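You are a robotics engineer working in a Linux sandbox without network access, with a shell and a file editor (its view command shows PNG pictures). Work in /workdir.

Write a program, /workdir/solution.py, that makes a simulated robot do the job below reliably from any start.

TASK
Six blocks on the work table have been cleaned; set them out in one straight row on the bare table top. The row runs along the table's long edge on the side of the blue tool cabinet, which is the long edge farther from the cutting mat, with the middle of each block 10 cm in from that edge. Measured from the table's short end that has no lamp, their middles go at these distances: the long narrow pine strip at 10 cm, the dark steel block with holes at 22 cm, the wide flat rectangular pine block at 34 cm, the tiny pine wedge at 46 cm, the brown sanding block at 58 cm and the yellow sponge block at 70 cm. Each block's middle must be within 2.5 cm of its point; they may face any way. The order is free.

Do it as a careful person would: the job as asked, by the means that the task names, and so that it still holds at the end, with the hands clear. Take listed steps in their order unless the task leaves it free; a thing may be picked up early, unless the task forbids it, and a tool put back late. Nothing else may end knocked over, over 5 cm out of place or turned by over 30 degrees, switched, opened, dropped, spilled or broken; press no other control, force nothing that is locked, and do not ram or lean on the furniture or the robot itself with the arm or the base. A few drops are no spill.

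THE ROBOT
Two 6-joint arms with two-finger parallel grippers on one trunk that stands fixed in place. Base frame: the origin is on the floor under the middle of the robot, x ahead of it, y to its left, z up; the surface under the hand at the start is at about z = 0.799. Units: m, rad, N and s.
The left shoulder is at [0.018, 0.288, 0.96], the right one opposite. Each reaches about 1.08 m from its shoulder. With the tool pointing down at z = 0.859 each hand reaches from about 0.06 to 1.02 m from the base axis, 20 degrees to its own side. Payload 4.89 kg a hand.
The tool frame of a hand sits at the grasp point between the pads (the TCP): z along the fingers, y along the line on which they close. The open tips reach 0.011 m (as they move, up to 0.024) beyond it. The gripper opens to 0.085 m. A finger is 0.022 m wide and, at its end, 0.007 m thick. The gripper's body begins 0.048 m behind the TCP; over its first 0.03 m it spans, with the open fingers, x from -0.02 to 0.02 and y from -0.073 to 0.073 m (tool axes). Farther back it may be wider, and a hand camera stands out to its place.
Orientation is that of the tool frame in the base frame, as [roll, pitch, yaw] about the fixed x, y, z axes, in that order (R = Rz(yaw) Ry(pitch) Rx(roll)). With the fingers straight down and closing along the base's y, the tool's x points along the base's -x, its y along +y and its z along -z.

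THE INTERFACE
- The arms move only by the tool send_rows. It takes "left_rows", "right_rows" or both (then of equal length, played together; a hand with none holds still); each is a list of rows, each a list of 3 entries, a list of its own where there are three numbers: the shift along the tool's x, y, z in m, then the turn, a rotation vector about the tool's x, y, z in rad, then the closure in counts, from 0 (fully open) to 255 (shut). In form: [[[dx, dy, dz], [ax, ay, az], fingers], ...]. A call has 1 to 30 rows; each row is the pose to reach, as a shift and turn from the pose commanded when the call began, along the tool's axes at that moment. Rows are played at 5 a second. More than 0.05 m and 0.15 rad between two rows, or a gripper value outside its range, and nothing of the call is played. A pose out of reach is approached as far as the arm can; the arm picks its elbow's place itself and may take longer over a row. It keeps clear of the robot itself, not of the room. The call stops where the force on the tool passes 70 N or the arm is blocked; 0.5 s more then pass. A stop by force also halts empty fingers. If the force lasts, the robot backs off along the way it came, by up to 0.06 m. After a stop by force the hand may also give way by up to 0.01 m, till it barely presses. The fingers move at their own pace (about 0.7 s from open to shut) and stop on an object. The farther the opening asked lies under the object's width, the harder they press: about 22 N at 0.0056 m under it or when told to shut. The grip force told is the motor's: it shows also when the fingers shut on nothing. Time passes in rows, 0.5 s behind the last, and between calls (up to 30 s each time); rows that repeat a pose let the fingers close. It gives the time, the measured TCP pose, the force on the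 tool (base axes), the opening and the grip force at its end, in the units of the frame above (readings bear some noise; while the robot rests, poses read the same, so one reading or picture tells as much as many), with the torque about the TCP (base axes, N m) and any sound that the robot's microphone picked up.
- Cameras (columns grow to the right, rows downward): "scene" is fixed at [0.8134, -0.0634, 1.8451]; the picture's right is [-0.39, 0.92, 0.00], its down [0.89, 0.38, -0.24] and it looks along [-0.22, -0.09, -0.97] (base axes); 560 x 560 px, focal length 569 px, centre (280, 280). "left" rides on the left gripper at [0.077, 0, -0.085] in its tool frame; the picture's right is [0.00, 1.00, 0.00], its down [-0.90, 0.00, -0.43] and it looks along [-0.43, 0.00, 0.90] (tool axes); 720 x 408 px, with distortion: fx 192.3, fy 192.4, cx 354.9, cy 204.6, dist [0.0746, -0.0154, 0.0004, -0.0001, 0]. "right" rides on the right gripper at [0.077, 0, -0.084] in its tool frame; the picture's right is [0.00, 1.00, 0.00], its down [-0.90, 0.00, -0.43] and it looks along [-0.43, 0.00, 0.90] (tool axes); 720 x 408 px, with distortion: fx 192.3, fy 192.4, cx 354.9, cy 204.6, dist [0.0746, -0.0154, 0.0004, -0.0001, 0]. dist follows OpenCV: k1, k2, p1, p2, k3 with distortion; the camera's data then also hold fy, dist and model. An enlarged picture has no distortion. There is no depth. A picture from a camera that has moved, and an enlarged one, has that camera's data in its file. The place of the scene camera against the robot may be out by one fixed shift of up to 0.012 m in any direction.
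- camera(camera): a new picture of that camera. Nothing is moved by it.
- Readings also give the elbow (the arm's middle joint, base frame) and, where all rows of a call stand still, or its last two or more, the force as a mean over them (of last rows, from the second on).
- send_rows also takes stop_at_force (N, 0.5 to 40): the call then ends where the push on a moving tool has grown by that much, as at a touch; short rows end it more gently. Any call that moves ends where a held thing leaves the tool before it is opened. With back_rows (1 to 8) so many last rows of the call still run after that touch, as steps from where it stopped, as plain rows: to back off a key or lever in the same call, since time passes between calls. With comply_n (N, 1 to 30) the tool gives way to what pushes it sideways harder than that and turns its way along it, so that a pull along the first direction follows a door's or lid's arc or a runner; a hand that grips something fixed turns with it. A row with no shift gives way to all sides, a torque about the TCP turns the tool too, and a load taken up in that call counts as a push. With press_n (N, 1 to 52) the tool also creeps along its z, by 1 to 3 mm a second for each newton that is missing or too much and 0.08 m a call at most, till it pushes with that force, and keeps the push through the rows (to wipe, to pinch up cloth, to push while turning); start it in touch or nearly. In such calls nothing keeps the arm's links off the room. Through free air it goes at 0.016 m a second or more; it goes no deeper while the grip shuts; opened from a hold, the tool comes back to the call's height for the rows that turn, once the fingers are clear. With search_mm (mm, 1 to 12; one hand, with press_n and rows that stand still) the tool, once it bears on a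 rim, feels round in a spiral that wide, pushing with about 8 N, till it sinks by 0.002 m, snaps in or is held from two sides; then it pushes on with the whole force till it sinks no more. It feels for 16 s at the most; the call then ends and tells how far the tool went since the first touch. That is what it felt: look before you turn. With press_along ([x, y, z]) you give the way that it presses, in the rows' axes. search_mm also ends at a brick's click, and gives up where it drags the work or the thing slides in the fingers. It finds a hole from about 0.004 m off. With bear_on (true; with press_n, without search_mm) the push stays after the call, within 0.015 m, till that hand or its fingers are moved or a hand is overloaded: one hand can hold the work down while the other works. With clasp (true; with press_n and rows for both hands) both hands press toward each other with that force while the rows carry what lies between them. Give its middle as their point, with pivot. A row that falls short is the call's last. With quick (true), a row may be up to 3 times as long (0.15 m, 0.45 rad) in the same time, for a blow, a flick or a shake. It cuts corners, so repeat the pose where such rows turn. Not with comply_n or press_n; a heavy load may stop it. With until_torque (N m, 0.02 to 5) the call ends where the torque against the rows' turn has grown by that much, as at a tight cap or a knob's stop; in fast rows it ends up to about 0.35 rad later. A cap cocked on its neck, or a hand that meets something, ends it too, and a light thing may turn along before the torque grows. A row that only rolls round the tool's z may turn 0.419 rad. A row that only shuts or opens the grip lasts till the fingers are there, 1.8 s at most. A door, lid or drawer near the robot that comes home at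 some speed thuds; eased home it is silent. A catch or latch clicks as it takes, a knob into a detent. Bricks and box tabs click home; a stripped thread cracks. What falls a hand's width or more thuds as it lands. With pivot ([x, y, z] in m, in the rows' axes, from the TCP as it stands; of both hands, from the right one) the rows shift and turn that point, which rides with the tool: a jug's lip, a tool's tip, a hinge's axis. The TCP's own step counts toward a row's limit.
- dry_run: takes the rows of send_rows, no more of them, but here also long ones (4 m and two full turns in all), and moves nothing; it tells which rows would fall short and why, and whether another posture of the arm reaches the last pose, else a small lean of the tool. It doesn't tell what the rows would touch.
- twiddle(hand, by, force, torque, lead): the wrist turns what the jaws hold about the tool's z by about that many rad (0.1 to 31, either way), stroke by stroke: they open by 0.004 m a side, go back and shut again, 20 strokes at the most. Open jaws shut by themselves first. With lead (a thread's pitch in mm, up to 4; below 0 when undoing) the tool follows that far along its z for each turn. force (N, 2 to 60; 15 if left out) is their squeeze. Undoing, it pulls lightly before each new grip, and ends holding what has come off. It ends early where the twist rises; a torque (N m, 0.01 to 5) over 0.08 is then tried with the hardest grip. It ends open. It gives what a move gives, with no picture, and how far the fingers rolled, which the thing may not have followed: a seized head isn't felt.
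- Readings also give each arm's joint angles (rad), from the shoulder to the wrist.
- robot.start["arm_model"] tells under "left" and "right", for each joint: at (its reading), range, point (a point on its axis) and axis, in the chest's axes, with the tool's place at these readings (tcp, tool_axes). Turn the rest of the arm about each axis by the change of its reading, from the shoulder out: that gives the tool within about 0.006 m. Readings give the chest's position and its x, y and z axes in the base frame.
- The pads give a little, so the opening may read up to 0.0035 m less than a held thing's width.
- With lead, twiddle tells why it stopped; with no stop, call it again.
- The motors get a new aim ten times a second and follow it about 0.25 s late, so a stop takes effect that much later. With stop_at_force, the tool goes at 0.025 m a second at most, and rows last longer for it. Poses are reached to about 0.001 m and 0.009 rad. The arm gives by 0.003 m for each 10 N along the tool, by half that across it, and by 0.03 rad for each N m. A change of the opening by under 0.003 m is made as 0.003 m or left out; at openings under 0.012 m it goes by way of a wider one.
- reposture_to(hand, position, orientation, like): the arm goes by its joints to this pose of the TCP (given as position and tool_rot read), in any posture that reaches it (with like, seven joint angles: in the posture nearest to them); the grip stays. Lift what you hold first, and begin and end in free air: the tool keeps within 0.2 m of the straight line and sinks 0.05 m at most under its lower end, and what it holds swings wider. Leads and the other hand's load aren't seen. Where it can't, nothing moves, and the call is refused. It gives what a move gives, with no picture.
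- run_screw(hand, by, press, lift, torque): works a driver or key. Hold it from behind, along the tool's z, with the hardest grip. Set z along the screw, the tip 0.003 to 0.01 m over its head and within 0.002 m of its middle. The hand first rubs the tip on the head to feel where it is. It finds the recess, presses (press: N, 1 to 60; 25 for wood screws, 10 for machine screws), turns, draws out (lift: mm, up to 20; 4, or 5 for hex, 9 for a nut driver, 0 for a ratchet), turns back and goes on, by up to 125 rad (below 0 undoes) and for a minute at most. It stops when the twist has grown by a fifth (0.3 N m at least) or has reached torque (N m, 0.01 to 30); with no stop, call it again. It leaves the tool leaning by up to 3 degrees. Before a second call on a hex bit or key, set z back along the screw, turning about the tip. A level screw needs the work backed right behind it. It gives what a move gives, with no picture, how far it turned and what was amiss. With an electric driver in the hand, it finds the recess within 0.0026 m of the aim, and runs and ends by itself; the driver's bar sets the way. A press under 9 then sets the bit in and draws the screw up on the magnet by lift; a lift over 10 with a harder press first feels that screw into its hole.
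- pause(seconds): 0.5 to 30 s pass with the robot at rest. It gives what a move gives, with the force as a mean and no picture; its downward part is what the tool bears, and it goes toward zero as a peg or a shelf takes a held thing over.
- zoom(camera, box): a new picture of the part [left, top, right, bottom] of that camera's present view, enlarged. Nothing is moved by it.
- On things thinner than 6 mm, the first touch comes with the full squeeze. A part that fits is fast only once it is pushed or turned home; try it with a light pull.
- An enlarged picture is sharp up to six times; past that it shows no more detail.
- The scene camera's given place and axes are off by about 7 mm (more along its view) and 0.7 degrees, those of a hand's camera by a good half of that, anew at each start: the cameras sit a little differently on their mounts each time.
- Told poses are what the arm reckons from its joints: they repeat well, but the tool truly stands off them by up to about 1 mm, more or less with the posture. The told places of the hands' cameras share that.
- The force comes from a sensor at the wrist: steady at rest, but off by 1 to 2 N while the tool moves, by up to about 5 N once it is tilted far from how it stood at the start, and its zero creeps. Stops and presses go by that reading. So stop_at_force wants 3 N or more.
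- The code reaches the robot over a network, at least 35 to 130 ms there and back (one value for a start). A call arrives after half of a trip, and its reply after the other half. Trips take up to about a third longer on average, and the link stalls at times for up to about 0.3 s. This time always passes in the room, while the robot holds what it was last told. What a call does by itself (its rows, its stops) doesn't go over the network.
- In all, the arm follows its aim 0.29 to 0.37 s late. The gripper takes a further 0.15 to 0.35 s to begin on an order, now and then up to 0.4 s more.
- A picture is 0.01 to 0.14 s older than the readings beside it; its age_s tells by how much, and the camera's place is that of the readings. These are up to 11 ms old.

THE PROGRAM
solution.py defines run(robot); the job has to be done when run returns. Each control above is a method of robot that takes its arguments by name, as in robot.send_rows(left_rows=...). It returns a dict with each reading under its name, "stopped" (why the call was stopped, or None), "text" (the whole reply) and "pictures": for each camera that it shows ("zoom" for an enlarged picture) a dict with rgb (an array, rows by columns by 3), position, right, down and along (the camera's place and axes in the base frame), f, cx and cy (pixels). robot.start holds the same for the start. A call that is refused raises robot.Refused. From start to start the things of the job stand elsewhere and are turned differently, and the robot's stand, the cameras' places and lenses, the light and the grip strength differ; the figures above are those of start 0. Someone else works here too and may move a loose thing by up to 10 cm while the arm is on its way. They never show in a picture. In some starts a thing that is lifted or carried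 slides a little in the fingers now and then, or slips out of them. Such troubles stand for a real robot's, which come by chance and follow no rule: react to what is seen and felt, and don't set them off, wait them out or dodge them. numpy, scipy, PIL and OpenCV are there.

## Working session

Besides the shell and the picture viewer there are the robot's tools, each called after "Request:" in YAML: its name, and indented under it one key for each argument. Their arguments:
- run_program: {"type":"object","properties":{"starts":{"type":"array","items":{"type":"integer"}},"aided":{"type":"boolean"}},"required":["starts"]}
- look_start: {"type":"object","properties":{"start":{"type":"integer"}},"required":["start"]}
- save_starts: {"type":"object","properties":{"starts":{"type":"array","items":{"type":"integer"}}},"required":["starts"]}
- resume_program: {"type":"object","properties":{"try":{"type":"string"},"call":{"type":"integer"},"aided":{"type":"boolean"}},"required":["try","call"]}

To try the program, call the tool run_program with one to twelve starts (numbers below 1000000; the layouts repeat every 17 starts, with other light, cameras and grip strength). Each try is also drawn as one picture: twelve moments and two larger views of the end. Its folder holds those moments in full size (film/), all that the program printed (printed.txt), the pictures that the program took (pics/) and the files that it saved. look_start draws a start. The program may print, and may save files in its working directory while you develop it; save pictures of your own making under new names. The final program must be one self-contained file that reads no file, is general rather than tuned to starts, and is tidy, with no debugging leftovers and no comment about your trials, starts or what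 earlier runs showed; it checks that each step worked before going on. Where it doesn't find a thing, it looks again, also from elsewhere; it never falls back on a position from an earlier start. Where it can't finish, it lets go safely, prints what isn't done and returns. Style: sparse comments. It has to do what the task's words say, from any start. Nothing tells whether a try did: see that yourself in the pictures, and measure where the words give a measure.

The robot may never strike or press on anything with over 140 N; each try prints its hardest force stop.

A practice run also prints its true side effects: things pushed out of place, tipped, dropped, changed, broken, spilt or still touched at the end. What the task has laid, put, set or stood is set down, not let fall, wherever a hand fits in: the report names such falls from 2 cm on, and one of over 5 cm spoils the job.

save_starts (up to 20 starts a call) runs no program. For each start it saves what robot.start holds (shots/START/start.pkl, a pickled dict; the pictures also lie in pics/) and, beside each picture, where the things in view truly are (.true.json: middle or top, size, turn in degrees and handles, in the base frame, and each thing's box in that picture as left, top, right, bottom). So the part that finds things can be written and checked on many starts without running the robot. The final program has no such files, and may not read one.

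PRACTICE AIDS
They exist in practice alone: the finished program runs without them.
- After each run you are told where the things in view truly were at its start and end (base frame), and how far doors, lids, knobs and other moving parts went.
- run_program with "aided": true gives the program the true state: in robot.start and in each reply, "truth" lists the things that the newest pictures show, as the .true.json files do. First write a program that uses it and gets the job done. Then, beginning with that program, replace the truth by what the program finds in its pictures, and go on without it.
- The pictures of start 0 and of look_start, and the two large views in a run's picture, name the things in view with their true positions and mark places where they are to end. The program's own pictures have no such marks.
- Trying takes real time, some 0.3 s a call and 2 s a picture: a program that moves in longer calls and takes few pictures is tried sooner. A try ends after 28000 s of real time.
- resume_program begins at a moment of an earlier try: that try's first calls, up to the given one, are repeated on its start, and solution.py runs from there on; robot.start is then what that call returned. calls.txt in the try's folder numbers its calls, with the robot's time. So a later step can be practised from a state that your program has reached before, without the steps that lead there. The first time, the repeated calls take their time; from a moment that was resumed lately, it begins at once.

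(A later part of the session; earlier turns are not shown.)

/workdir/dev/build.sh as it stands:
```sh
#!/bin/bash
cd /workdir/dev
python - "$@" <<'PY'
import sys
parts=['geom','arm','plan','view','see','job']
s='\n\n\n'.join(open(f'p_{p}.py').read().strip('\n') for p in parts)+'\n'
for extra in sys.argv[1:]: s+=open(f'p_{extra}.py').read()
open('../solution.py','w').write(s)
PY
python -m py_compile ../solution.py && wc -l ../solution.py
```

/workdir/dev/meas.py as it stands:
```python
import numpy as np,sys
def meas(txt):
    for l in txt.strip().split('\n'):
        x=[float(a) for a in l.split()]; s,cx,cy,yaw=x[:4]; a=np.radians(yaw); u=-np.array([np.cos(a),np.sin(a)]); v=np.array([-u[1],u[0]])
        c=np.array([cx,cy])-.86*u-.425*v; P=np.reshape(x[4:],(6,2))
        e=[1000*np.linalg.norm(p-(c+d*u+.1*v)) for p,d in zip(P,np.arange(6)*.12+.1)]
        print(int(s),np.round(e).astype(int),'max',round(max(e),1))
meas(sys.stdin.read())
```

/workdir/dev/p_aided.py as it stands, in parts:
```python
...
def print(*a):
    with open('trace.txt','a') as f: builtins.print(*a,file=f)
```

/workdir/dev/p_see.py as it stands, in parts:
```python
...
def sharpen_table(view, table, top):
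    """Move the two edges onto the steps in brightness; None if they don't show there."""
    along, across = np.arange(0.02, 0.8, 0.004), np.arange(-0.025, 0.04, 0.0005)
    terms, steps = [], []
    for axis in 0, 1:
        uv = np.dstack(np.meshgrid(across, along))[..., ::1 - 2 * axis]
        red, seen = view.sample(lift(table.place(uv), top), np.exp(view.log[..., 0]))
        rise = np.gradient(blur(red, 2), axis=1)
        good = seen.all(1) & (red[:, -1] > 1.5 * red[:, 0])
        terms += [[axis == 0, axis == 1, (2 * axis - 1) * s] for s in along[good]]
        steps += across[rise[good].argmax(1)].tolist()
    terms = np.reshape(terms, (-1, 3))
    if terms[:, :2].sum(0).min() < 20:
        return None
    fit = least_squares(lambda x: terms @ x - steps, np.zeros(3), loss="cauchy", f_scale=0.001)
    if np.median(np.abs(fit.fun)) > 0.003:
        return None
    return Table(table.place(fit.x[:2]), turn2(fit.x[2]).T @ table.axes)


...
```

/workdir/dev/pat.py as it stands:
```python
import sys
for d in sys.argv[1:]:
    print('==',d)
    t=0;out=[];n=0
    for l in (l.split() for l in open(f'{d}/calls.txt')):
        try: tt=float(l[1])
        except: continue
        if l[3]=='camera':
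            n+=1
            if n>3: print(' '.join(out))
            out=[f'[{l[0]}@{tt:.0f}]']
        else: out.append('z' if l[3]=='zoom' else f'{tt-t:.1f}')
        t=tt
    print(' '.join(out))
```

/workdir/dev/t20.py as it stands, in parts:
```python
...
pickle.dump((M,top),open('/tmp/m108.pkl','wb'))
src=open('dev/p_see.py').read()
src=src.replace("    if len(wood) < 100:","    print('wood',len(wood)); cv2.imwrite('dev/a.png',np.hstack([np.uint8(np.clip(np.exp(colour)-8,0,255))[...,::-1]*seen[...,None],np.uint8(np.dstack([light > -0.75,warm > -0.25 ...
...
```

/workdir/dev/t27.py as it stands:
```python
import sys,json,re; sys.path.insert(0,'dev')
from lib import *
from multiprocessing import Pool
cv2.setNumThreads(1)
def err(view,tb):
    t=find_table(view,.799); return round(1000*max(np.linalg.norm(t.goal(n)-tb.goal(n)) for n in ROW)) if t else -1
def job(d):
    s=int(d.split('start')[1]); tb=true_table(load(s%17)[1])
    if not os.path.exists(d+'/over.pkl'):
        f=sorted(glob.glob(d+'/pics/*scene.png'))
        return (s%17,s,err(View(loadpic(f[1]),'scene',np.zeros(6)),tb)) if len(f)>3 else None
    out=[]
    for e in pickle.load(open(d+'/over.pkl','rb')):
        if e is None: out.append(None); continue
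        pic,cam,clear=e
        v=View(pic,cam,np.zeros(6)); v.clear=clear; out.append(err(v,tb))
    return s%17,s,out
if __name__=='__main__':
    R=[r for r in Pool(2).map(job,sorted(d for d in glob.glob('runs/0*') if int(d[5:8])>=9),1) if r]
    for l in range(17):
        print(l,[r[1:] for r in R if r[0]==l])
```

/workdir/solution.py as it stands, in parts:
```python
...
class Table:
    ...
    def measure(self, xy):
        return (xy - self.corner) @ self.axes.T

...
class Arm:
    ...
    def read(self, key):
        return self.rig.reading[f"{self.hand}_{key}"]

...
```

```bash
cd /workdir && python - <<'E'
p='dev/p_see.py'; s=open(p).read()
a='''    """Move the two edges onto the steps in brightness; None if they don't show there."""
'''
assert s.count(a)==1
s=s.replace(a,'''    """Move the two edges onto the steps in brightness; None if they don't show there, or the table's side does."""
    if table.measure(view.position[:2]).min() < -0.12 * (view.position[2] - top):
        return None
''')
open(p,'w').write(s)
E
python dev/t27.py; dev/build.sh; awk 'length>120' solution.py | wc -l; cp solution.py dev/final_v5.py
```

```text
0 [(0, 23), (34, 10), (51, 6), (102, 15), (68, [32, 2, 3, 4, -1]), (119, 13), (136, 14)]
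1 [(35, 26), (35, 26), (52, 15), (103, 20), (69, [31, 5, 5, 9, 11]), (120, 10), (137, 13)]
2 [(36, 18), (36, 18), (104, 8), (53, [19, 4, -1, 6, -1]), (19, [19, 3, -1, 5, -1]), (2, [8, 7, -1, 5, -1]), (70, [19, 5, -1, 4, -1]), (53, [19, 4, 5, -1, -1, -1, -1]), (70, [19, 5, 4, -1, -1, -1, -1]), (36, [18, 6, 6, -1, -1, 7, 6]), (53, [19, 4, 6, -1, -1, 3, 6]), (70, [19, 5, 4, -1, -1, 3, 2]), (121, 20), (138, 15), (155, 20), (172, 9)]
3 [(3, 10), (20, 13), (37, 18), (105, 13), (54, [8, 5, 4, 2, 2]), (122, 18), (139, 15)]
4 [(21, 13), (38, 6), (106, 30), (55, [21, 6, 6, 4, 5]), (123, 24), (140, 22)]
5 [(22, 5), (39, 8), (107, 12), (56, [14, 4, 4, 5, 3]), (124, 12), (141, 13)]
6 [(23, 10), (40, 24), (108, 12), (57, [5, 7, 7, 16, 19]), (125, 23), (142, 4)]
7 [(24, 21), (24, 21), (41, 11), (109, 12), (58, [17, -1, 4, 6, 7]), (126, 9), (143, 8)]
8 [(25, 4), (42, 22), (110, 9), (59, [26, 12, 12, 10, 10]), (127, 12)]
9 [(26, 9), (43, 15), (111, 2), (60, [9, 4, 4, 7, 10]), (128, 18), (145, -1)]
10 [(27, 11), (44, 10), (112, 10), (61, [7, 3, 3, 5, 4]), (129, 11)]
11 [(28, 10), (45, 7), (113, 4), (62, [13, 5, 5, 2, 4]), (130, 20)]
12 [(29, 15), (46, 10), (63, [16, 7, 6, 4, 4]), (114, 22), (131, 13)]
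13 [(30, 12), (47, 28), (64, [14, 5, 6, 5, 6]), (115, 28), (132, 15)]
14 [(31, -1), (48, -1), (48, [-1, 3, 8, 1, 2]), (65, [-1, 9, 10, 2, 2]), (65, [-1, 9, 1, 11, 2, 10, -1]), (65, [-1, 9, 1, 10, 2, 7, -1]), (116, 13), (133, 4), (150, -1)]
15 [(32, 13), (49, 9), (66, [8, 7, 10, 5, 6]), (117, 18), (117, 18), (134, -1), (151, 23)]
16 [(33, 6), (50, 26), (67, [24, 6, 9, 5, 5]), (118, 15), (135, 31), (152, 23)]
994 ../solution.py
0
```

Request:
run_program:
  starts: [144,146,147,148,149,153,154,156,159,162,167,189]

```text
start 144: the program ran to its end; ended at 287 s after 175 calls; force stops 0; side effects: none; picture: runs/035_start144/film.png
truly, at the start (base frame, m): pine strip middle [0.533, 0.243, 0.808], turned 135.0 degrees; work table middle [1.135, -0.208, 0.4], turned 135.0 degrees; steel setup block middle [0.687, 0.363, 0.824], turned 135.0 degrees; pine blank middle [0.784, 0.141, 0.808], turned 135.0 degrees; wood scrap middle [0.79, 0.279, 0.808], turned -91.0 degrees; sanding block middle [0.68, -0.05, 0.814], turned 135.0 degrees; wax sponge middle [0.883, -0.086, 0.813]
truly, at the end (base frame, m): pine strip middle [0.369, 0.1, 0.808], turned 45.0 degrees; work table middle [1.135, -0.208, 0.4], turned 135.0 degrees; steel setup block middle [0.456, 0.014, 0.824], turned -134.0 degrees; pine blank middle [0.539, -0.07, 0.808], turned -135.0 degrees; wood scrap middle [0.621, -0.156, 0.808], turned -134.0 degrees; sanding block middle [0.71, -0.238, 0.814], turned -135.0 degrees; wax sponge middle [0.796, -0.321, 0.813]
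truly, parts that move: screw case lid turns from 0 (shut) to 115 (open) degrees: -0 at the start, -0 to -0 on the way, -0 at the end
All six blocks are in place.

start 146: the program ran to its end; ended at 327 s after 199 calls; force stops 0; side effects: none; picture: runs/035_start146/film.png
truly, at the start (base frame, m): pine strip middle [0.6, 0.259, 0.808], turned 135.0 degrees; work table middle [1.135, -0.208, 0.4], turned 135.0 degrees; steel setup block middle [0.759, 0.142, 0.824], turned 135.0 degrees; pine blank middle [0.6, -0.009, 0.808], turned 135.0 degrees; wood scrap middle [0.868, 0.218, 0.808], turned -156.0 degrees; sanding block middle [0.742, -0.074, 0.814], turned 135.0 degrees; wax sponge middle [0.917, -0.153, 0.813]; wood screw middle [0.94, 0.136, 0.805], turned -132.0 degrees; wood screw middle [0.953, 0.15, 0.805], turned 30.0 degrees; steel dish middle [0.955, 0.148, 0.807], turned 135.0 degrees
truly, at the end (base frame, m): pine strip middle [0.368, 0.097, 0.808], turned -135.0 degrees; work table middle [1.135, -0.208, 0.4], turned 135.0 degrees; steel setup block middle [0.454, 0.013, 0.824], turned -135.0 degrees; pine blank middle [0.539, -0.072, 0.808], turned -135.0 degrees; wood scrap middle [0.623, -0.157, 0.808], turned -137.0 degrees; sanding block middle [0.71, -0.239, 0.814], turned -134.0 degrees; wax sponge middle [0.794, -0.325, 0.813]
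truly, parts that move: screw case lid turns from 0 (shut) to 115 (open) degrees: -0 at the start, -0 to -0 on the way, -0 at the end; screw case catch turns from 0 (shut) to 80 (open) degrees: -0 at the start, -0 to -0 on the way, -0 at the end
All six blocks are in place.

start 147: the program ran to its end; ended at 292 s after 172 calls; force stops 0; side effects: none; picture: runs/035_start147/film.png
truly, at the start (base frame, m): pine strip middle [0.67, 0.18, 0.808], turned 135.0 degrees; work table middle [1.17, -0.244, 0.4], turned 135.0 degrees; steel setup block middle [0.779, 0.112, 0.824], turned 135.0 degrees; pine blank middle [0.666, -0.185, 0.808], turned 135.0 degrees; wood scrap middle [0.923, 0.176, 0.808], turned 21.0 degrees; sanding block middle [0.839, -0.183, 0.814], turned 135.0 degrees; wax sponge middle [0.972, -0.31, 0.813]
truly, at the end (base frame, m): pine strip middle [0.405, 0.064, 0.808], turned -135.0 degrees; work table middle [1.17, -0.244, 0.4], turned 135.0 degrees; steel setup block middle [0.489, -0.024, 0.824], turned -135.0 degrees; pine blank middle [0.574, -0.107, 0.808], turned -135.0 degrees; wood scrap middle [0.659, -0.191, 0.808], turned 42.0 degrees; sanding block middle [0.745, -0.275, 0.814], turned -136.0 degrees; wax sponge middle [0.832, -0.359, 0.813]
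truly, parts that move: screw case catch turns from 0 (shut) to 80 (open) degrees: -0 at the start, -0 to -0 on the way, -0 at the end; screw case lid turns from 0 (shut) to 115 (open) degrees: -0 at the start, -0 to -0 on the way, -0 at the end
All six blocks are in place.

start 148: the program ran to its end; ended at 274 s after 168 calls; force stops 0; side effects: none; picture: runs/035_start148/film.png
truly, at the start (base frame, m): pine strip middle [0.649, 0.236, 0.808], turned 135.0 degrees; work table middle [1.17, -0.244, 0.4], turned 135.0 degrees; steel setup block middle [0.798, 0.208, 0.824], turned 135.0 degrees; pine blank middle [0.688, 0.059, 0.808], turned 135.0 degrees; wood scrap middle [0.796, 0.117, 0.808], turned 16.0 degrees; sanding block middle [0.878, -0.069, 0.814], turned 135.0 degrees; wax sponge middle [0.95, -0.156, 0.813]
truly, at the end (base frame, m): pine strip middle [0.407, 0.064, 0.808], turned -135.0 degrees; work table middle [1.17, -0.244, 0.4], turned 135.0 degrees; steel setup block middle [0.491, -0.022, 0.824], turned -135.0 degrees; pine blank middle [0.574, -0.106, 0.808], turned -136.0 degrees; wood scrap middle [0.659, -0.193, 0.808], turned 43.0 degrees; sanding block middle [0.745, -0.275, 0.814], turned -136.0 degrees; wax sponge middle [0.83, -0.36, 0.813]
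truly, parts that move: screw case lid turns from 0 (shut) to 115 (open) degrees: -0 at the start, -0 to -0 on the way, -0 at the end; screw case catch turns from 0 (shut) to 80 (open) degrees: -0 at the start, -0 to -0 on the way, -0 at the end
All six blocks are in place.

start 149: the program ran to its end; ended at 267 s after 167 calls; force stops 0; side effects: none; picture: runs/035_start149/film.png
truly, at the start (base frame, m): pine strip middle [0.586, 0.17, 0.808], turned 135.0 degrees; work table middle [1.135, -0.208, 0.4], turned 135.0 degrees; steel setup block middle [0.768, 0.083, 0.824], turned 135.0 degrees; pine blank middle [0.602, -0.086, 0.808], turned 135.0 degrees; wood scrap middle [0.661, 0.097, 0.808], turned 117.0 degrees; sanding block middle [0.846, -0.054, 0.814], turned 135.0 degrees; wax sponge middle [0.943, -0.252, 0.813]
truly, at the end (base frame, m): pine strip middle [0.367, 0.097, 0.808], turned -135.0 degrees; work table middle [1.135, -0.208, 0.4], turned 135.0 degrees; steel setup block middle [0.453, 0.015, 0.824], turned -135.0 degrees; pine blank middle [0.537, -0.073, 0.808], turned -134.0 degrees; wood scrap middle [0.623, -0.153, 0.808], turned 45.0 degrees; sanding block middle [0.709, -0.24, 0.814], turned -136.0 degrees; wax sponge middle [0.791, -0.329, 0.813]
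truly, parts that move: screw case lid turns from 0 (shut) to 115 (open) degrees: -0 at the start, -0 to -0 on the way, -0 at the end; screw case catch turns from 0 (shut) to 80 (open) degrees: -0 at the start, -0 to -0 on the way, -0 at the end
All six blocks are in place.

start 153: the program ran to its end; ended at 271 s after 176 calls; force stops 0; side effects: none; picture: runs/035_start153/film.png
truly, at the start (base frame, m): pine strip middle [0.491, 0.039, 0.808], turned 135.0 degrees; work table middle [1.135, -0.279, 0.4], turned 135.0 degrees; steel setup block middle [0.694, -0.003, 0.824], turned 135.0 degrees; pine blank middle [0.819, -0.007, 0.808], turned 135.0 degrees; wood scrap middle [0.708, 0.085, 0.808], turned 133.0 degrees; sanding block middle [0.775, -0.156, 0.814], turned 135.0 degrees; wax sponge middle [0.952, -0.349, 0.813]
truly, at the end (base frame, m): pine strip middle [0.368, 0.029, 0.808], turned -136.0 degrees; work table middle [1.135, -0.279, 0.4], turned 135.0 degrees; steel setup block middle [0.453, -0.055, 0.824], turned -135.0 degrees; pine blank middle [0.539, -0.14, 0.808], turned -135.0 degrees; wood scrap middle [0.622, -0.228, 0.808], turned 47.0 degrees; sanding block middle [0.71, -0.308, 0.814], turned -136.0 degrees; wax sponge middle [0.789, -0.399, 0.813]
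truly, parts that move: screw case lid turns from 0 (shut) to 115 (open) degrees: -0 at the start, -0 to -0 on the way, -0 at the end
All six blocks are in place.

start 154: the program ran to its end; ended at 287 s after 173 calls; force stops 0; side effects: none; picture: runs/035_start154/film.png
truly, at the start (base frame, m): pine strip middle [0.552, 0.218, 0.808], turned 135.0 degrees; work table middle [1.17, -0.244, 0.4], turned 135.0 degrees; steel setup block middle [0.805, 0.185, 0.824], turned 135.0 degrees; pine blank middle [0.705, 0.086, 0.808], turned 135.0 degrees; wood scrap middle [0.658, 0.162, 0.808], turned 92.0 degrees; sanding block middle [0.794, -0.142, 0.814], turned 135.0 degrees; wax sponge middle [0.929, -0.139, 0.813]
truly, at the end (base frame, m): pine strip middle [0.404, 0.062, 0.808], turned -135.0 degrees; work table middle [1.17, -0.244, 0.4], turned 135.0 degrees; steel setup block middle [0.491, -0.023, 0.824], turned -135.0 degrees; pine blank middle [0.574, -0.107, 0.808], turned -135.0 degrees; wood scrap middle [0.661, -0.192, 0.808], turned 47.0 degrees; sanding block middle [0.745, -0.275, 0.814], turned -135.0 degrees; wax sponge middle [0.828, -0.362, 0.813]
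truly, parts that move: screw case lid turns from 0 (shut) to 115 (open) degrees: -0 at the start, -0 to -0 on the way, -0 at the end
All six blocks are in place.

start 156: the program ran to its end; ended at 332 s after 207 calls; force stops 0; side effects: none; picture: runs/035_start156/film.png
truly, at the start (base frame, m): pine strip middle [0.536, 0.205, 0.808], turned 135.0 degrees; work table middle [1.135, -0.279, 0.4], turned 135.0 degrees; steel setup block middle [0.754, 0.187, 0.824], turned 135.0 degrees; pine blank middle [0.588, -0.097, 0.808], turned 135.0 degrees; wood scrap middle [0.831, 0.173, 0.808], turned 108.0 degrees; sanding block middle [0.787, -0.093, 0.814], turned 135.0 degrees; wax sponge middle [0.834, -0.347, 0.813]
truly, at the end (base frame, m): pine strip middle [0.368, 0.03, 0.808], turned -135.0 degrees; work table middle [1.135, -0.279, 0.4], turned 135.0 degrees; steel setup block middle [0.453, -0.053, 0.824], turned -135.0 degrees; pine blank middle [0.538, -0.139, 0.808], turned -135.0 degrees; wood scrap middle [0.622, -0.227, 0.808], turned 45.0 degrees; sanding block middle [0.708, -0.308, 0.814], turned -133.0 degrees; wax sponge middle [0.795, -0.391, 0.813]
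truly, parts that move: screw case lid turns from 0 (shut) to 115 (open) degrees: -0 at the start, -0 to -0 on the way, -0 at the end
All six blocks are in place.

start 159: the program ran to its end; ended at 293 s after 178 calls; force stops 0; side effects: none; picture: runs/035_start159/film.png
truly, at the start (base frame, m): pine strip middle [0.522, 0.308, 0.808], turned 135.0 degrees; work table middle [1.1, -0.173, 0.4], turned 135.0 degrees; steel setup block middle [0.658, 0.402, 0.824], turned 135.0 degrees; pine blank middle [0.606, 0.36, 0.808], turned 135.0 degrees; wood scrap middle [0.843, 0.111, 0.808], turned -5.0 degrees; sanding block middle [0.767, -0.006, 0.814], turned 135.0 degrees; wax sponge middle [0.73, -0.105, 0.813]
truly, at the end (base frame, m): pine strip middle [0.334, 0.136, 0.808], turned 45.0 degrees; work table middle [1.1, -0.173, 0.4], turned 135.0 degrees; steel setup block middle [0.421, 0.05, 0.824], turned -135.0 degrees; pine blank middle [0.505, -0.035, 0.808], turned -135.0 degrees; wood scrap middle [0.589, -0.119, 0.808], turned 43.0 degrees; sanding block middle [0.673, -0.205, 0.814], turned -135.0 degrees; wax sponge middle [0.759, -0.288, 0.813]
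truly, parts that move: screw case lid turns from 0 (shut) to 115 (open) degrees: -0 at the start, -0 to -0 on the way, -0 at the end
All six blocks are in place.

start 162: the program ran to its end; ended at 300 s after 187 calls; force stops 0; side effects: none; picture: runs/035_start162/film.png
truly, at the start (base frame, m): pine strip middle [0.637, 0.233, 0.808], turned 135.0 degrees; work table middle [1.206, -0.208, 0.4], turned 135.0 degrees; steel setup block middle [0.783, 0.148, 0.824], turned 135.0 degrees; pine blank middle [0.641, -0.14, 0.808], turned 135.0 degrees; wood scrap middle [0.891, 0.059, 0.808], turned 169.0 degrees; sanding block middle [0.951, -0.125, 0.814], turned 135.0 degrees; wax sponge middle [0.908, -0.267, 0.813]
truly, at the end (base frame, m): pine strip middle [0.44, 0.098, 0.808], turned -135.0 degrees; work table middle [1.206, -0.208, 0.4], turned 135.0 degrees; steel setup block middle [0.526, 0.012, 0.824], turned -135.0 degrees; pine blank middle [0.609, -0.071, 0.808], turned -135.0 degrees; wood scrap middle [0.693, -0.156, 0.808], turned -137.0 degrees; sanding block middle [0.78, -0.238, 0.814], turned -135.0 degrees; wax sponge middle [0.866, -0.324, 0.813]
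truly, parts that move: screw case lid turns from 0 (shut) to 115 (open) degrees: -0 at the start, -0 to -0 on the way, -0 at the end; screw case catch turns from 0 (shut) to 80 (open) degrees: -0 at the start, -0 to -0 on the way, -0 at the end
All six blocks are in place.

start 167: the program ran to its end; ended at 333 s after 196 calls; force stops 0; side effects: none; picture: runs/035_start167/film.png
truly, at the start (base frame, m): pine strip middle [0.577, 0.164, 0.808], turned 135.0 degrees; work table middle [1.135, -0.208, 0.4], turned 135.0 degrees; steel setup block middle [0.707, 0.082, 0.824], turned 135.0 degrees; pine blank middle [0.614, -0.156, 0.808], turned 135.0 degrees; wood scrap middle [0.819, 0.108, 0.808], turned -62.0 degrees; sanding block middle [0.85, -0.099, 0.814], turned 135.0 degrees; wax sponge middle [0.859, -0.354, 0.813]
truly, at the end (base frame, m): pine strip middle [0.368, 0.099, 0.808], turned -135.0 degrees; work table middle [1.135, -0.208, 0.4], turned 135.0 degrees; steel setup block middle [0.453, 0.016, 0.824], turned -135.0 degrees; pine blank middle [0.538, -0.07, 0.808], turned -135.0 degrees; wood scrap middle [0.621, -0.156, 0.808], turned -134.0 degrees; sanding block middle [0.71, -0.239, 0.814], turned -136.0 degrees; wax sponge middle [0.795, -0.323, 0.813]
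All six blocks are in place.

start 189: the program ran to its end; ended at 296 s after 178 calls; force stops 0; side effects: none; picture: runs/035_start189/film.png
truly, at the start (base frame, m): pine strip middle [0.744, 0.219, 0.808], turned 90.0 degrees; work table middle [0.655, -0.45, 0.4], turned 90.0 degrees; steel setup block middle [0.814, 0.158, 0.824], turned 90.0 degrees; pine blank middle [0.617, 0.223, 0.808], turned 90.0 degrees; wood scrap middle [0.614, 0.074, 0.808], turned 164.0 degrees; sanding block middle [0.438, -0.02, 0.814], turned 90.0 degrees; wax sponge middle [0.442, -0.229, 0.813]; screw case catch middle [0.624, -0.39, 0.817], turned to -0.0 degrees (shut 0.0, open 80.0); wood screw middle [0.595, -0.389, 0.807], turned 83.0 degrees; wood screw middle [0.595, -0.403, 0.807], turned 90.0 degrees; screw case lid middle [0.592, -0.426, 0.82], turned to -0.0 degrees (shut 0.0, open 115.0); wood screw middle [0.595, -0.416, 0.807], turned 97.0 degrees; countersink bit middle [0.728, -0.458, 0.805], turned -68.0 degrees; clear screw case middle [0.592, -0.427, 0.809], turned 90.0 degrees; cutting mat middle [0.835, -0.457, 0.8], turned 90.0 degrees; pine plaque middle [0.862, -0.449, 0.811], turned 90.0 degrees
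truly, at the end (base frame, m): pine strip middle [0.331, 0.309, 0.808], turned 0.0 degrees; work table middle [0.655, -0.45, 0.4], turned 90.0 degrees; steel setup block middle [0.33, 0.19, 0.824], turned -180.0 degrees; pine blank middle [0.331, 0.069, 0.808], turned 0.0 degrees; wood scrap middle [0.329, -0.05, 0.808], turned 178.0 degrees; sanding block middle [0.332, -0.172, 0.814], turned -180.0 degrees; wax sponge middle [0.331, -0.289, 0.813]; paste wax tin lid middle [0.33, -0.65, 0.83], turned 90.0 degrees; paste wax tin middle [0.33, -0.65, 0.816], turned 90.0 degrees; slotted pine stand middle [0.547, -0.635, 0.843], turned 90.0 degrees; screw case lid middle [0.592, -0.426, 0.82], turned to -0.0 degrees (shut 0.0, open 115.0); clear screw case middle [0.592, -0.427, 0.809], turned 90.0 degrees; hilt button middle [0.37, -0.815, 0.839], slid to -0.0 (shut 0.0, open 0.002); wooden bracket middle [0.718, -0.617, 0.838], turned -169.0 degrees; countersink bit middle [0.728, -0.458, 0.805], turned -68.0 degrees; prop hilt middle [0.37, -0.866, 0.818], turned 90.0 degrees
truly, parts that move: screw case catch turns from 0 (shut) to 80 (open) degrees: -0 at the start, -0 to -0 on the way, -0 at the end; screw case lid turns from 0 (shut) to 115 (open) degrees: -0 at the start, -0 to -0 on the way, -0 at the end; hilt button slides from 0 (shut) to 2 (open) mm: -0 at the start, -0 to -0 on the way, -0 at the end
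All six blocks are in place.
```

```bash
cd /workdir && python dev/meas.py <<'E'
144 1.135 -0.208 135 0.369 0.1 0.456 0.014 0.539 -0.07 0.621 -0.156 0.71 -0.238 0.796 -0.321
146 1.135 -0.208 135 0.368 0.097 0.454 0.013 0.539 -0.072 0.623 -0.157 0.71 -0.239 0.794 -0.325
147 1.17 -0.244 135 0.405 0.064 0.489 -0.024 0.574 -0.107 0.659 -0.191 0.745 -0.275 0.832 -0.359
148 1.17 -0.244 135 0.407 0.064 0.491 -0.022 0.574 -0.106 0.659 -0.193 0.745 -0.275 0.83 -0.36
149 1.135 -0.208 135 0.367 0.097 0.453 0.015 0.537 -0.073 0.623 -0.153 0.709 -0.24 0.791 -0.329
153 1.135 -0.279 135 0.368 0.029 0.453 -0.055 0.539 -0.14 0.622 -0.228 0.71 -0.308 0.789 -0.399
154 1.17 -0.244 135 0.404 0.062 0.491 -0.023 0.574 -0.107 0.661 -0.192 0.745 -0.275 0.828 -0.362
156 1.135 -0.279 135 0.368 0.03 0.453 -0.053 0.538 -0.139 0.622 -0.227 0.708 -0.308 0.795 -0.391
159 1.1 -0.173 135 0.334 0.136 0.421 0.05 0.505 -0.035 0.589 -0.119 0.673 -0.205 0.759 -0.288
162 1.206 -0.208 135 0.44 0.098 0.526 0.012 0.609 -0.071 0.693 -0.156 0.78 -0.238 0.866 -0.324
167 1.135 -0.208 135 0.368 0.099 0.453 0.016 0.538 -0.07 0.621 -0.156 0.71 -0.239 0.795 -0.323
189 0.655 -0.45 90 0.331 0.309 0.33 0.19 0.331 0.069 0.329 -0.05 0.332 -0.172 0.331 -0.289
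E
for d in runs/035_*; do echo -n "${d#*start}:$(ls $d/pics/*scene.png | wc -l) "; done; echo; python dev/pat.py runs/035_* | sed 's/\(z \)\{2,\}/Z /g'; cmp solution.py dev/final_v5.py && echo same
python - <<'E'
import cv2,glob,numpy as np
rows=[]
for d in sorted(glob.glob('runs/035_*')):
    f=sorted(glob.glob(f'{d}/pics/*scene.png'))[3:]
    if len(f)<8: continue
    ims=[cv2.resize(cv2.imread(x),(240,240),interpolation=cv2.INTER_AREA) for x in f[:9]]
    ims+=[ims[0]*0]*(9-len(ims)); r=np.hstack(ims); cv2.putText(r,d[-3:],(5,20),0,.7,(255,255,255),2); rows.append(r)
cv2.imwrite('dev/o28.png',np.vstack(rows))
E
```

```text
144 [1 3 2 2 3 5] max 5.4
146 [3 2 2 2 3 2] max 2.9
147 [2 3 2 2 3 5] max 5.2
148 [4 3 2 3 3 3] max 4.2
149 [3 0 3 2 2 4] max 4.5
153 [0 1 2 2 4 5] max 4.5
154 [2 4 2 4 3 2] max 3.8
156 [1 3 2 1 3 6] max 5.5
159 [2 3 3 2 1 3] max 3.4
162 [2 4 1 1 3 3] max 3.6
167 [1 1 1 2 3 3] max 3.4
189 [1 0 1 1 3 1] max 2.8
144:10 146:11 147:10 148:10 149:10 153:10 154:10 156:11 159:10 162:11 167:11 189:10 
== runs/035_start144
[24@48] Z 7.7 z 2.5 1.4 4.1 1.5 1.6 3.7 2.3 1.4 1.9 1.6 4.7
[68@104] Z 6.2 z 2.1 0.9 4.1 1.6 1.5 3.8 2.2 1.6 1.9 1.4 3.5
[88@139] Z 4.9 z 2.1 1.6 4.1 1.8 1.5 3.0 2.9 2.4 1.3 2.0 1.9 4.9
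[109@178] Z 4.4 z 2.5 1.5 4.1 1.6 1.5 4.2 2.3 1.3 2.0 1.5 4.0
[129@213] Z 5.3 z 2.1 1.0 4.1 1.3 1.6 3.7 2.3 1.3 2.0 0.9 4.4
[149@248] Z 5.5 z 1.7 1.4 4.2 1.5 1.6 3.3 2.4 1.5 1.9 1.8 3.5
[169@283] Z z
== runs/035_start146
[24@48] Z 5.5 3.3 z 2.3 1.3 4.2 1.3 1.6 3.7 1.7 1.3 1.3 2.0 1.5 4.4
[61@98] Z 5.6 z 2.3 z 2.3 z 2.1 1.0 4.1 1.5 1.6 3.7 1.2 1.3 1.3 3.7 1.4 1.3 1.3 2.0 1.7 3.8
[90@145] Z 5.8 z 2.3 1.6 4.1 1.5 1.6 2.5 2.5 2.4 1.5 2.0 1.7 3.9
[112@183] Z 5.2 z 2.1 0.9 4.1 1.6 1.5 3.8 2.2 1.3 2.0 1.3 3.6
[132@217] Z 5.6 z 2.3 1.7 4.1 1.4 1.5 4.2 2.3 1.3 2.0 1.7 5.0
[152@254] Z 5.3 z 2.3 0.9 4.2 1.5 1.6 3.7 2.1 1.2 1.4 1.9 1.0 3.7
[173@289] Z 5.2 z 1.8 1.4 4.1 1.6 1.5 3.3 2.3 1.6 1.9 1.5 3.6
[193@323] Z z
== runs/035_start147
[24@50] Z 6.9 z 2.3 1.4 4.2 1.5 1.6 3.8 2.0 1.3 1.6 2.0 1.8 4.4
[64@105] Z 5.7 z 2.5 1.5 4.3 1.6 1.5 3.8 1.6 1.3 1.4 2.0 2.0 4.1
[85@142] Z 5.4 z 2.2 1.0 4.2 1.5 1.7 2.3 2.4 2.4 1.4 1.9 1.4 3.6
[106@179] Z 4.6 z 2.0 1.0 4.3 1.3 1.6 3.9 2.2 1.5 1.9 1.0 3.8
[126@213] Z 5.5 z 2.2 1.7 4.1 1.4 1.6 4.4 2.5 1.4 2.0 1.6 5.2
[146@252] Z 5.2 z 1.7 1.3 4.2 1.6 1.6 2.5 2.7 1.3 2.0 1.7 3.8
[166@287] Z z
== runs/035_start148
[24@47] Z 4.9 z 2.1 1.3 4.1 1.5 1.5 3.7 2.0 1.3 1.3 1.9 1.5 3.8
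[60@92] Z 5.8 z 2.2 1.7 4.1 1.3 1.5 2.3 2.3 2.6 1.7 1.9 1.7 5.1
[81@131] Z 5.5 z 2.3 1.5 4.1 1.5 1.5 2.8 2.6 2.4 1.3 1.9 1.7 4.1
[102@168] Z 5.9 z 2.2 0.9 4.1 1.7 1.5 3.7 2.2 1.3 1.9 0.9 3.7
[122@202] Z 5.7 z 2.3 0.9 4.1 1.5 1.5 3.7 2.3 1.3 1.9 1.3 3.5
[142@237] Z 5.4 z 1.7 1.3 4.1 1.5 1.5 2.7 2.3 1.5 1.9 1.5 3.7
[162@270] Z z
== runs/035_start149
[24@47] Z 6.7 z 2.2 1.3 4.0 1.5 1.5 3.7 2.3 1.3 1.8 1.5 4.5
[61@94] Z 6.3 z 2.0 0.9 4.1 1.5 1.4 3.7 2.2 1.3 1.9 1.3 3.4
[81@128] Z 5.1 z 2.4 0.9 4.0 1.5 1.5 3.7 2.2 1.3 1.8 0.9 3.7
[101@160] Z 5.1 z 2.2 1.5 4.1 1.5 1.5 3.0 2.3 1.3 1.8 1.9 4.9
[121@195] Z 5.1 z 2.3 1.5 4.0 1.3 1.5 3.7 2.2 1.3 1.9 1.5 3.9
[141@229] Z 5.1 z 1.6 1.3 4.1 2.6 1.5 2.2 2.6 1.4 1.9 1.3 3.5
[161@262] Z z
== runs/035_start153
[24@47] Z 6.2 z 2.2 1.5 4.1 1.2 1.5 3.7 2.2 1.3 1.9 1.3 4.1
[70@99] Z 6.2 z 2.2 1.3 4.1 1.4 1.5 3.7 2.3 1.5 1.8 1.7 3.7
[90@133] Z 5.1 z 2.0 0.8 4.2 1.5 1.4 3.5 2.4 1.3 1.8 1.3 3.3
[110@165] Z 5.8 z 2.0 0.9 4.1 1.5 1.4 3.7 2.3 1.2 1.9 0.9 3.5
[130@198] Z 5.3 z 2.1 1.9 4.0 1.3 1.5 3.5 2.4 1.3 1.9 1.9 5.1
[150@235] Z 5.2 z 1.6 1.3 4.1 1.5 1.5 2.5 2.3 1.3 1.9 1.5 3.5
[170@267] Z z
== runs/035_start154
[24@48] Z 7.0 z 2.3 1.3 4.2 1.6 1.5 3.7 2.3 1.4 1.9 1.6 4.3
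[65@100] Z 5.5 z 2.3 1.5 4.2 1.6 1.5 3.1 2.9 2.4 1.3 1.9 1.8 5.1
[86@140] Z 5.9 z 2.1 0.9 4.1 1.6 1.5 3.8 2.2 1.3 2.0 1.3 3.6
[106@174] Z 5.5 z 2.6 1.5 4.2 1.5 1.6 2.9 2.9 2.3 1.3 2.0 1.5 4.2
[127@213] Z 5.7 z 2.3 0.9 4.2 1.5 1.6 3.7 2.3 1.1 2.0 0.9 3.8
[147@248] Z 5.5 z 1.8 1.6 4.1 1.8 1.5 3.0 2.2 1.4 1.9 1.5 3.8
[167@282] Z z
== runs/035_start156
[24@49] Z 7.0 z 2.4 1.3 4.1 1.6 1.5 3.7 2.3 1.3 2.0 1.5 4.1
[69@104] Z 5.4 z 1.7 1.1 4.2 2.3 1.6 1.7 2.4 1.7 1.9 1.4 3.5
[89@137] Z 6.2 z 2.1 1.0 4.2 1.5 1.5 3.6 1.1 1.3 1.3 3.7 1.5 1.3 1.3 1.9 1.3 4.2
[114@181] Z 6.0 z 2.2 0.9 4.1 1.6 1.5 3.8 2.3 1.4 1.9 1.1 3.5
[140@221] Z 4.9 z 2.4 1.3 4.2 1.5 1.5 3.8 2.3 1.3 1.9 1.5 4.2
[160@256] Z 5.2 z 2.2 1.7 4.2 1.5 1.5 2.7 2.8 2.4 1.3 1.9 2.0 5.1
[181@295] Z 4.8 z 2.4 0.9 4.2 1.3 1.6 3.8 2.2 1.4 1.9 0.9 3.6
[201@328] Z z
== runs/035_start159
[24@48] Z 5.4 3.5 z 2.2 1.4 4.1 1.5 1.5 3.8 2.2 1.4 1.9 1.5 4.6
[69@105] Z 6.2 z 1.8 1.3 4.2 1.5 1.5 2.6 2.4 1.4 1.9 1.5 3.6
[89@139] Z 6.4 z 2.2 1.7 4.1 1.4 1.5 2.5 2.6 2.5 1.5 1.9 1.8 4.8
[110@179] Z 6.4 z 2.4 1.0 4.1 1.5 1.6 3.7 2.3 1.3 2.0 1.3 3.5
[130@215] Z 4.3 z 2.5 1.5 4.1 1.9 1.8 4.1 3.1 1.3 2.0 1.7 3.8
[150@252] Z 3.6 z 2.1 0.9 4.2 1.5 1.6 2.7 2.7 2.1 1.4 1.1 1.9 1.0 4.1
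[172@288] Z z
== runs/035_start162
[24@48] Z 4.7 z 2.2 1.3 4.1 1.5 1.5 3.7 2.5 1.3 2.0 1.3 3.5
[61@92] Z 5.2 z 2.2 1.5 4.2 1.3 1.5 3.7 2.3 1.3 2.0 1.9 3.9
[81@127] Z 4.7 z 2.2 0.9 4.1 1.3 1.5 3.7 2.2 1.4 1.9 0.9 3.9
[101@160] Z 5.2 z 1.6 1.5 4.2 1.3 1.5 2.9 2.4 1.3 2.0 1.3 3.9
[121@193] Z 5.7 z 2.2 1.5 4.1 1.6 1.5 3.2 2.5 1.4 1.9 1.5 4.9
[141@229] Z 5.6 z 2.1 0.9 4.1 1.5 1.5 2.0 1.3 4.7
[158@257] Z 5.7 z 2.0 0.9 4.1 1.5 1.5 3.8 2.4 1.3 1.9 1.3 3.7
[181@295] Z z
== runs/035_start167
[30@64] Z 6.7 z 2.5 1.4 4.2 1.6 1.6 3.8 2.4 1.5 2.0 1.6 4.6
[69@116] Z 5.2 z 1.7 1.4 4.3 1.6 1.6 1.8 2.4 1.4 2.1 1.4 3.6
[89@149] Z 6.3 z 2.5 1.7 4.2 1.6 1.6 3.9 2.3 1.4 2.1 2.0 4.0
[109@187] Z 5.7 z 2.5 1.0 4.2 1.7 1.6 2.0 1.4 4.5
[126@216] Z 5.9 z 2.2 1.0 4.3 1.6 1.6 2.5 2.6 2.3 1.6 2.1 1.4 3.6
[150@255] Z 4.7 z 2.2 1.0 4.2 1.5 1.6 3.8 2.5 1.4 2.0 1.1 3.8
[170@290] Z 5.3 z 2.1 1.6 4.3 1.6 1.6 3.8 2.6 1.4 2.1 1.8 5.0
[190@328] Z z
== runs/035_start189
[24@47] Z 6.2 z 2.1 1.6 4.3 1.5 1.6 2.7 2.8 2.4 1.4 1.9 2.0 4.2
[70@104] Z 7.2 z 1.7 1.4 4.2 1.8 1.5 2.8 2.4 1.4 2.0 1.5 3.4 3.6
[91@143] Z 6.3 z 2.3 1.4 4.1 1.4 1.6 2.6 2.6 2.3 1.3 2.0 1.4 4.8
[112@182] Z 6.8 z 2.2 0.9 4.2 1.4 1.6 3.8 2.3 1.4 2.0 1.0 4.3
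[132@219] Z 5.1 z 2.6 1.6 4.2 1.5 1.6 4.2 2.3 1.4 2.0 1.3 2.6
[152@255] Z 5.2 z 2.4 1.6 4.2 1.5 1.6 4.6 2.3 1.3 2.0 1.8 3.3
[172@291] Z z
same
```

View /workdir/dev/o28.png

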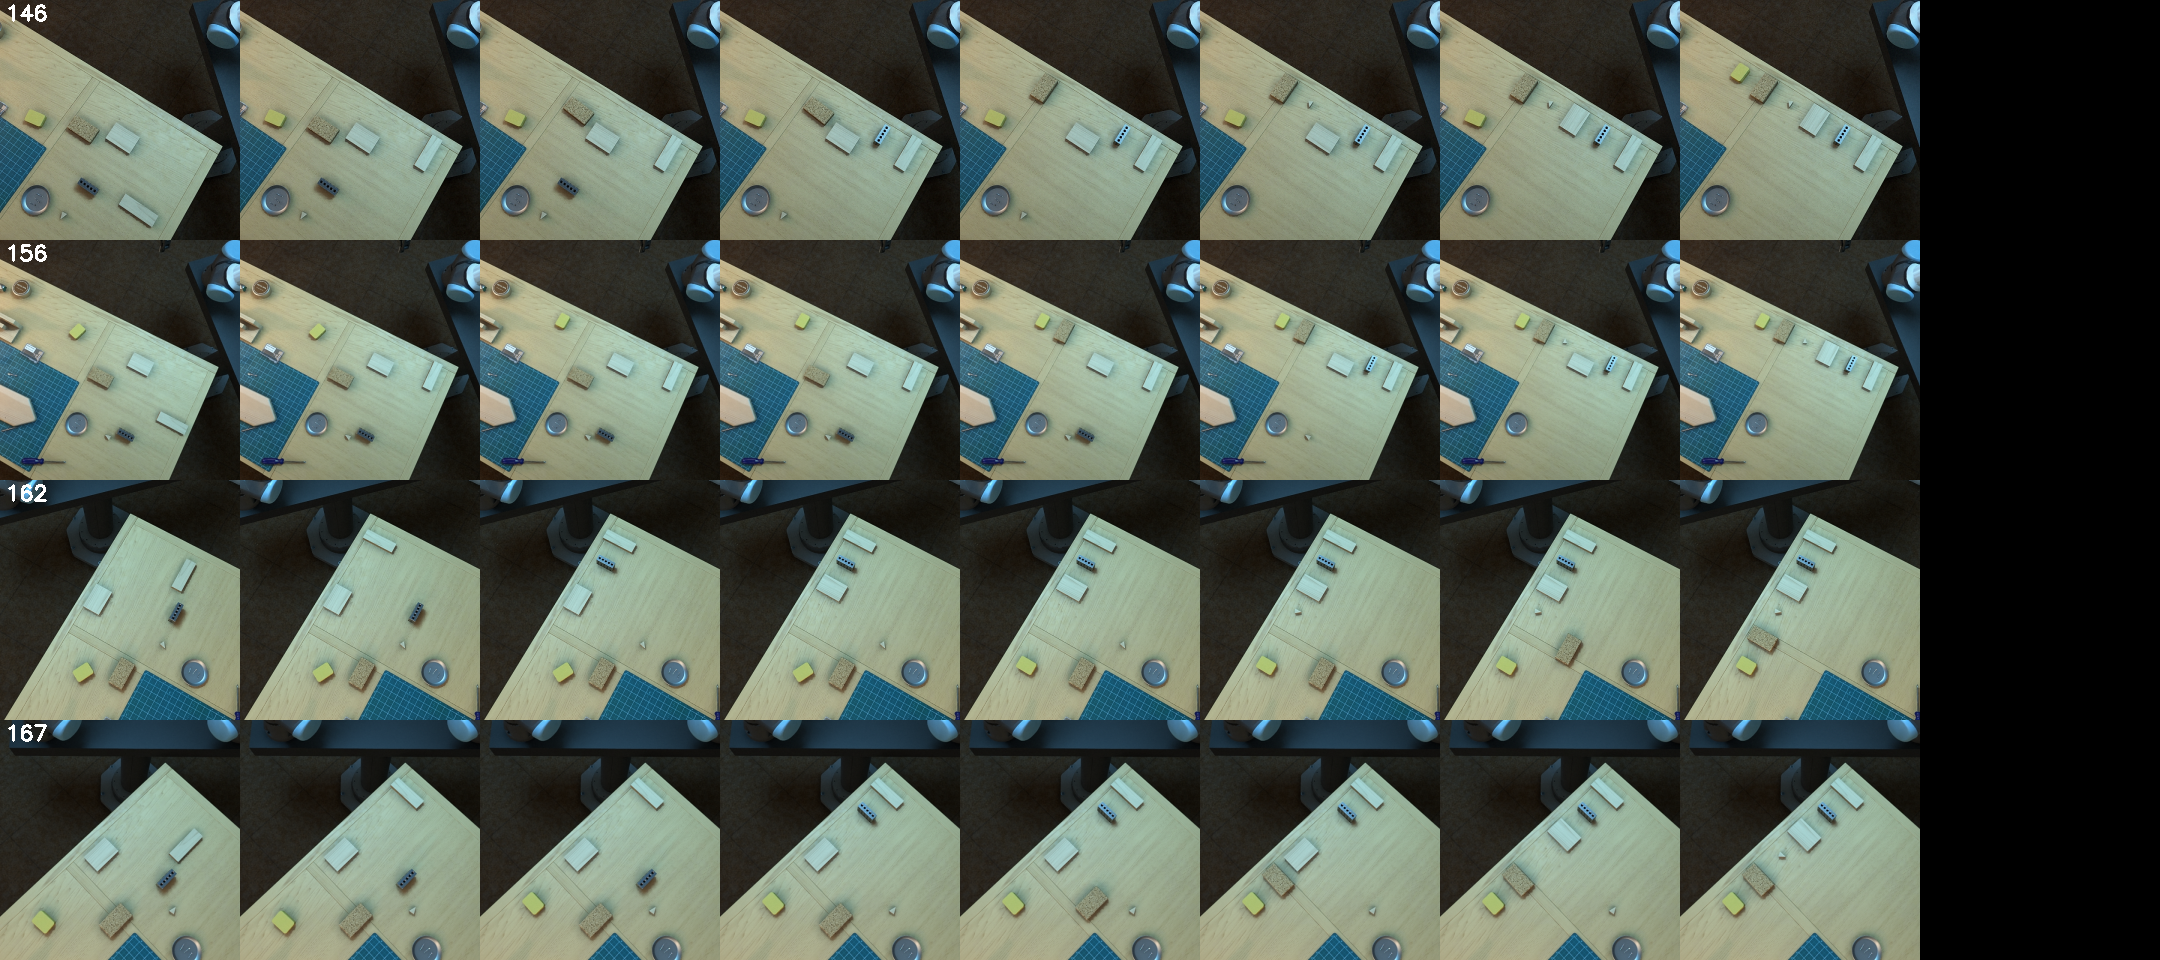

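```bash
cd /workdir && cat > solution.py <<'E'
def run(robot):
    s=robot.start
    print({k:s[k] for k in s if k.split('_')[-1] in ('position','opening') or 'grasp' in k}, s.get('stopped'))
E
```

```text
(no output)
```

Request:
resume_program:
  try: "runs/035_start146"
  call: 80

```text
start 146: the program ran to its end; ended at 127 s after 0 calls; force stops 0; side effects: sanding block is still touched; picture: runs/036_start146/film.png
truly, at the start (base frame, m): pine strip middle [0.6, 0.259, 0.808], turned 135.0 degrees; work table middle [1.135, -0.208, 0.4], turned 135.0 degrees; steel setup block middle [0.759, 0.142, 0.824], turned 135.0 degrees; pine blank middle [0.6, -0.009, 0.808], turned 135.0 degrees; wood scrap middle [0.868, 0.218, 0.808], turned -156.0 degrees; sanding block middle [0.742, -0.074, 0.814], turned 135.0 degrees; wax sponge middle [0.917, -0.153, 0.813]; wood screw middle [0.94, 0.136, 0.805], turned -132.0 degrees; wood screw middle [0.953, 0.15, 0.805], turned 30.0 degrees; steel dish middle [0.955, 0.148, 0.807], turned 135.0 degrees
truly, at the end (base frame, m): pine strip middle [0.368, 0.097, 0.808], turned -135.0 degrees; work table middle [1.135, -0.208, 0.4], turned 135.0 degrees; steel setup block middle [0.759, 0.142, 0.824], turned 135.0 degrees; pine blank middle [0.6, -0.009, 0.808], turned 135.0 degrees; wood scrap middle [0.868, 0.218, 0.808], turned -156.0 degrees; sanding block middle [0.711, -0.239, 0.814], turned -135.0 degrees; wax sponge middle [0.917, -0.153, 0.813]; screw case lid middle [1.073, -0.237, 0.82], turned to -0.0 degrees (shut 0.0, open 115.0); clear screw case middle [1.074, -0.237, 0.809], turned 135.0 degrees; wood screw middle [0.94, 0.136, 0.805], turned -132.0 degrees
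truly, parts that move: screw case lid turns from 0 (shut) to 115 (open) degrees: -0 at the start, -0 to -0 on the way, -0 at the end
{'left_position': [0.4013, 0.5203, 1.0802], 'left_opening': 0.0851, 'left_grasp_force': 0.0, 'right_position': [0.7078, -0.2413, 0.8425], 'right_opening': 0.062, 'right_grasp_force': 33.1} stopped in row 3 (right hand): the force on the tool changed by as much as was asked; the commanded pose now lies on the row's line, as far along as the tool got
```

Request:
resume_program:
  try: "runs/035_start156"
  call: 104

```text
start 156: the program ran to its end; ended at 163 s after 0 calls; force stops 0; side effects: sanding block is still touched; picture: runs/037_start156/film.png
truly, at the start (base frame, m): pine strip middle [0.536, 0.205, 0.808], turned 135.0 degrees; work table middle [1.135, -0.279, 0.4], turned 135.0 degrees; steel setup block middle [0.754, 0.187, 0.824], turned 135.0 degrees; pine blank middle [0.588, -0.097, 0.808], turned 135.0 degrees; wood scrap middle [0.831, 0.173, 0.808], turned 108.0 degrees; sanding block middle [0.787, -0.093, 0.814], turned 135.0 degrees; wax sponge middle [0.834, -0.347, 0.813]
truly, at the end (base frame, m): pine strip middle [0.368, 0.03, 0.808], turned -135.0 degrees; work table middle [1.135, -0.279, 0.4], turned 135.0 degrees; steel setup block middle [0.754, 0.187, 0.824], turned 135.0 degrees; pine blank middle [0.588, -0.097, 0.808], turned 135.0 degrees; wood scrap middle [0.831, 0.173, 0.808], turned 108.0 degrees; sanding block middle [0.724, -0.291, 0.814], turned -135.0 degrees; wax sponge middle [0.795, -0.391, 0.813]; screw case lid middle [1.073, -0.308, 0.82], turned to -0.0 degrees (shut 0.0, open 115.0); clear screw case middle [1.074, -0.307, 0.809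], turned 135.0 degrees
truly, parts that move: screw case lid turns from 0 (shut) to 115 (open) degrees: -0 at the start, -0 to -0 on the way, -0 at the end
{'left_position': [0.3994, 0.52, 1.0792], 'left_opening': 0.0853, 'left_grasp_force': 0.0, 'right_position': [0.7065, -0.3101, 0.8421], 'right_opening': 0.0619, 'right_grasp_force': 22.2} stopped in row 3 (right hand): the force on the tool changed by as much as was asked; the commanded pose now lies on the row's line, as far along as the tool got
```

```bash
cd /workdir && cp dev/final_v5.py solution.py && python -m py_compile solution.py && wc -l solution.py && tail -11 solution.py
```

```text
994 solution.py


def run(robot):
    job = Job(robot)
    for step in job.set_out, job.park:
        try:
            step()
        except (Trouble, robot.Refused) as trouble:
            print("Stopped:", trouble)
    undone = job.undone()
    print("Not in place: " + ", ".join(undone) if undone else "All six blocks are in place.")
```

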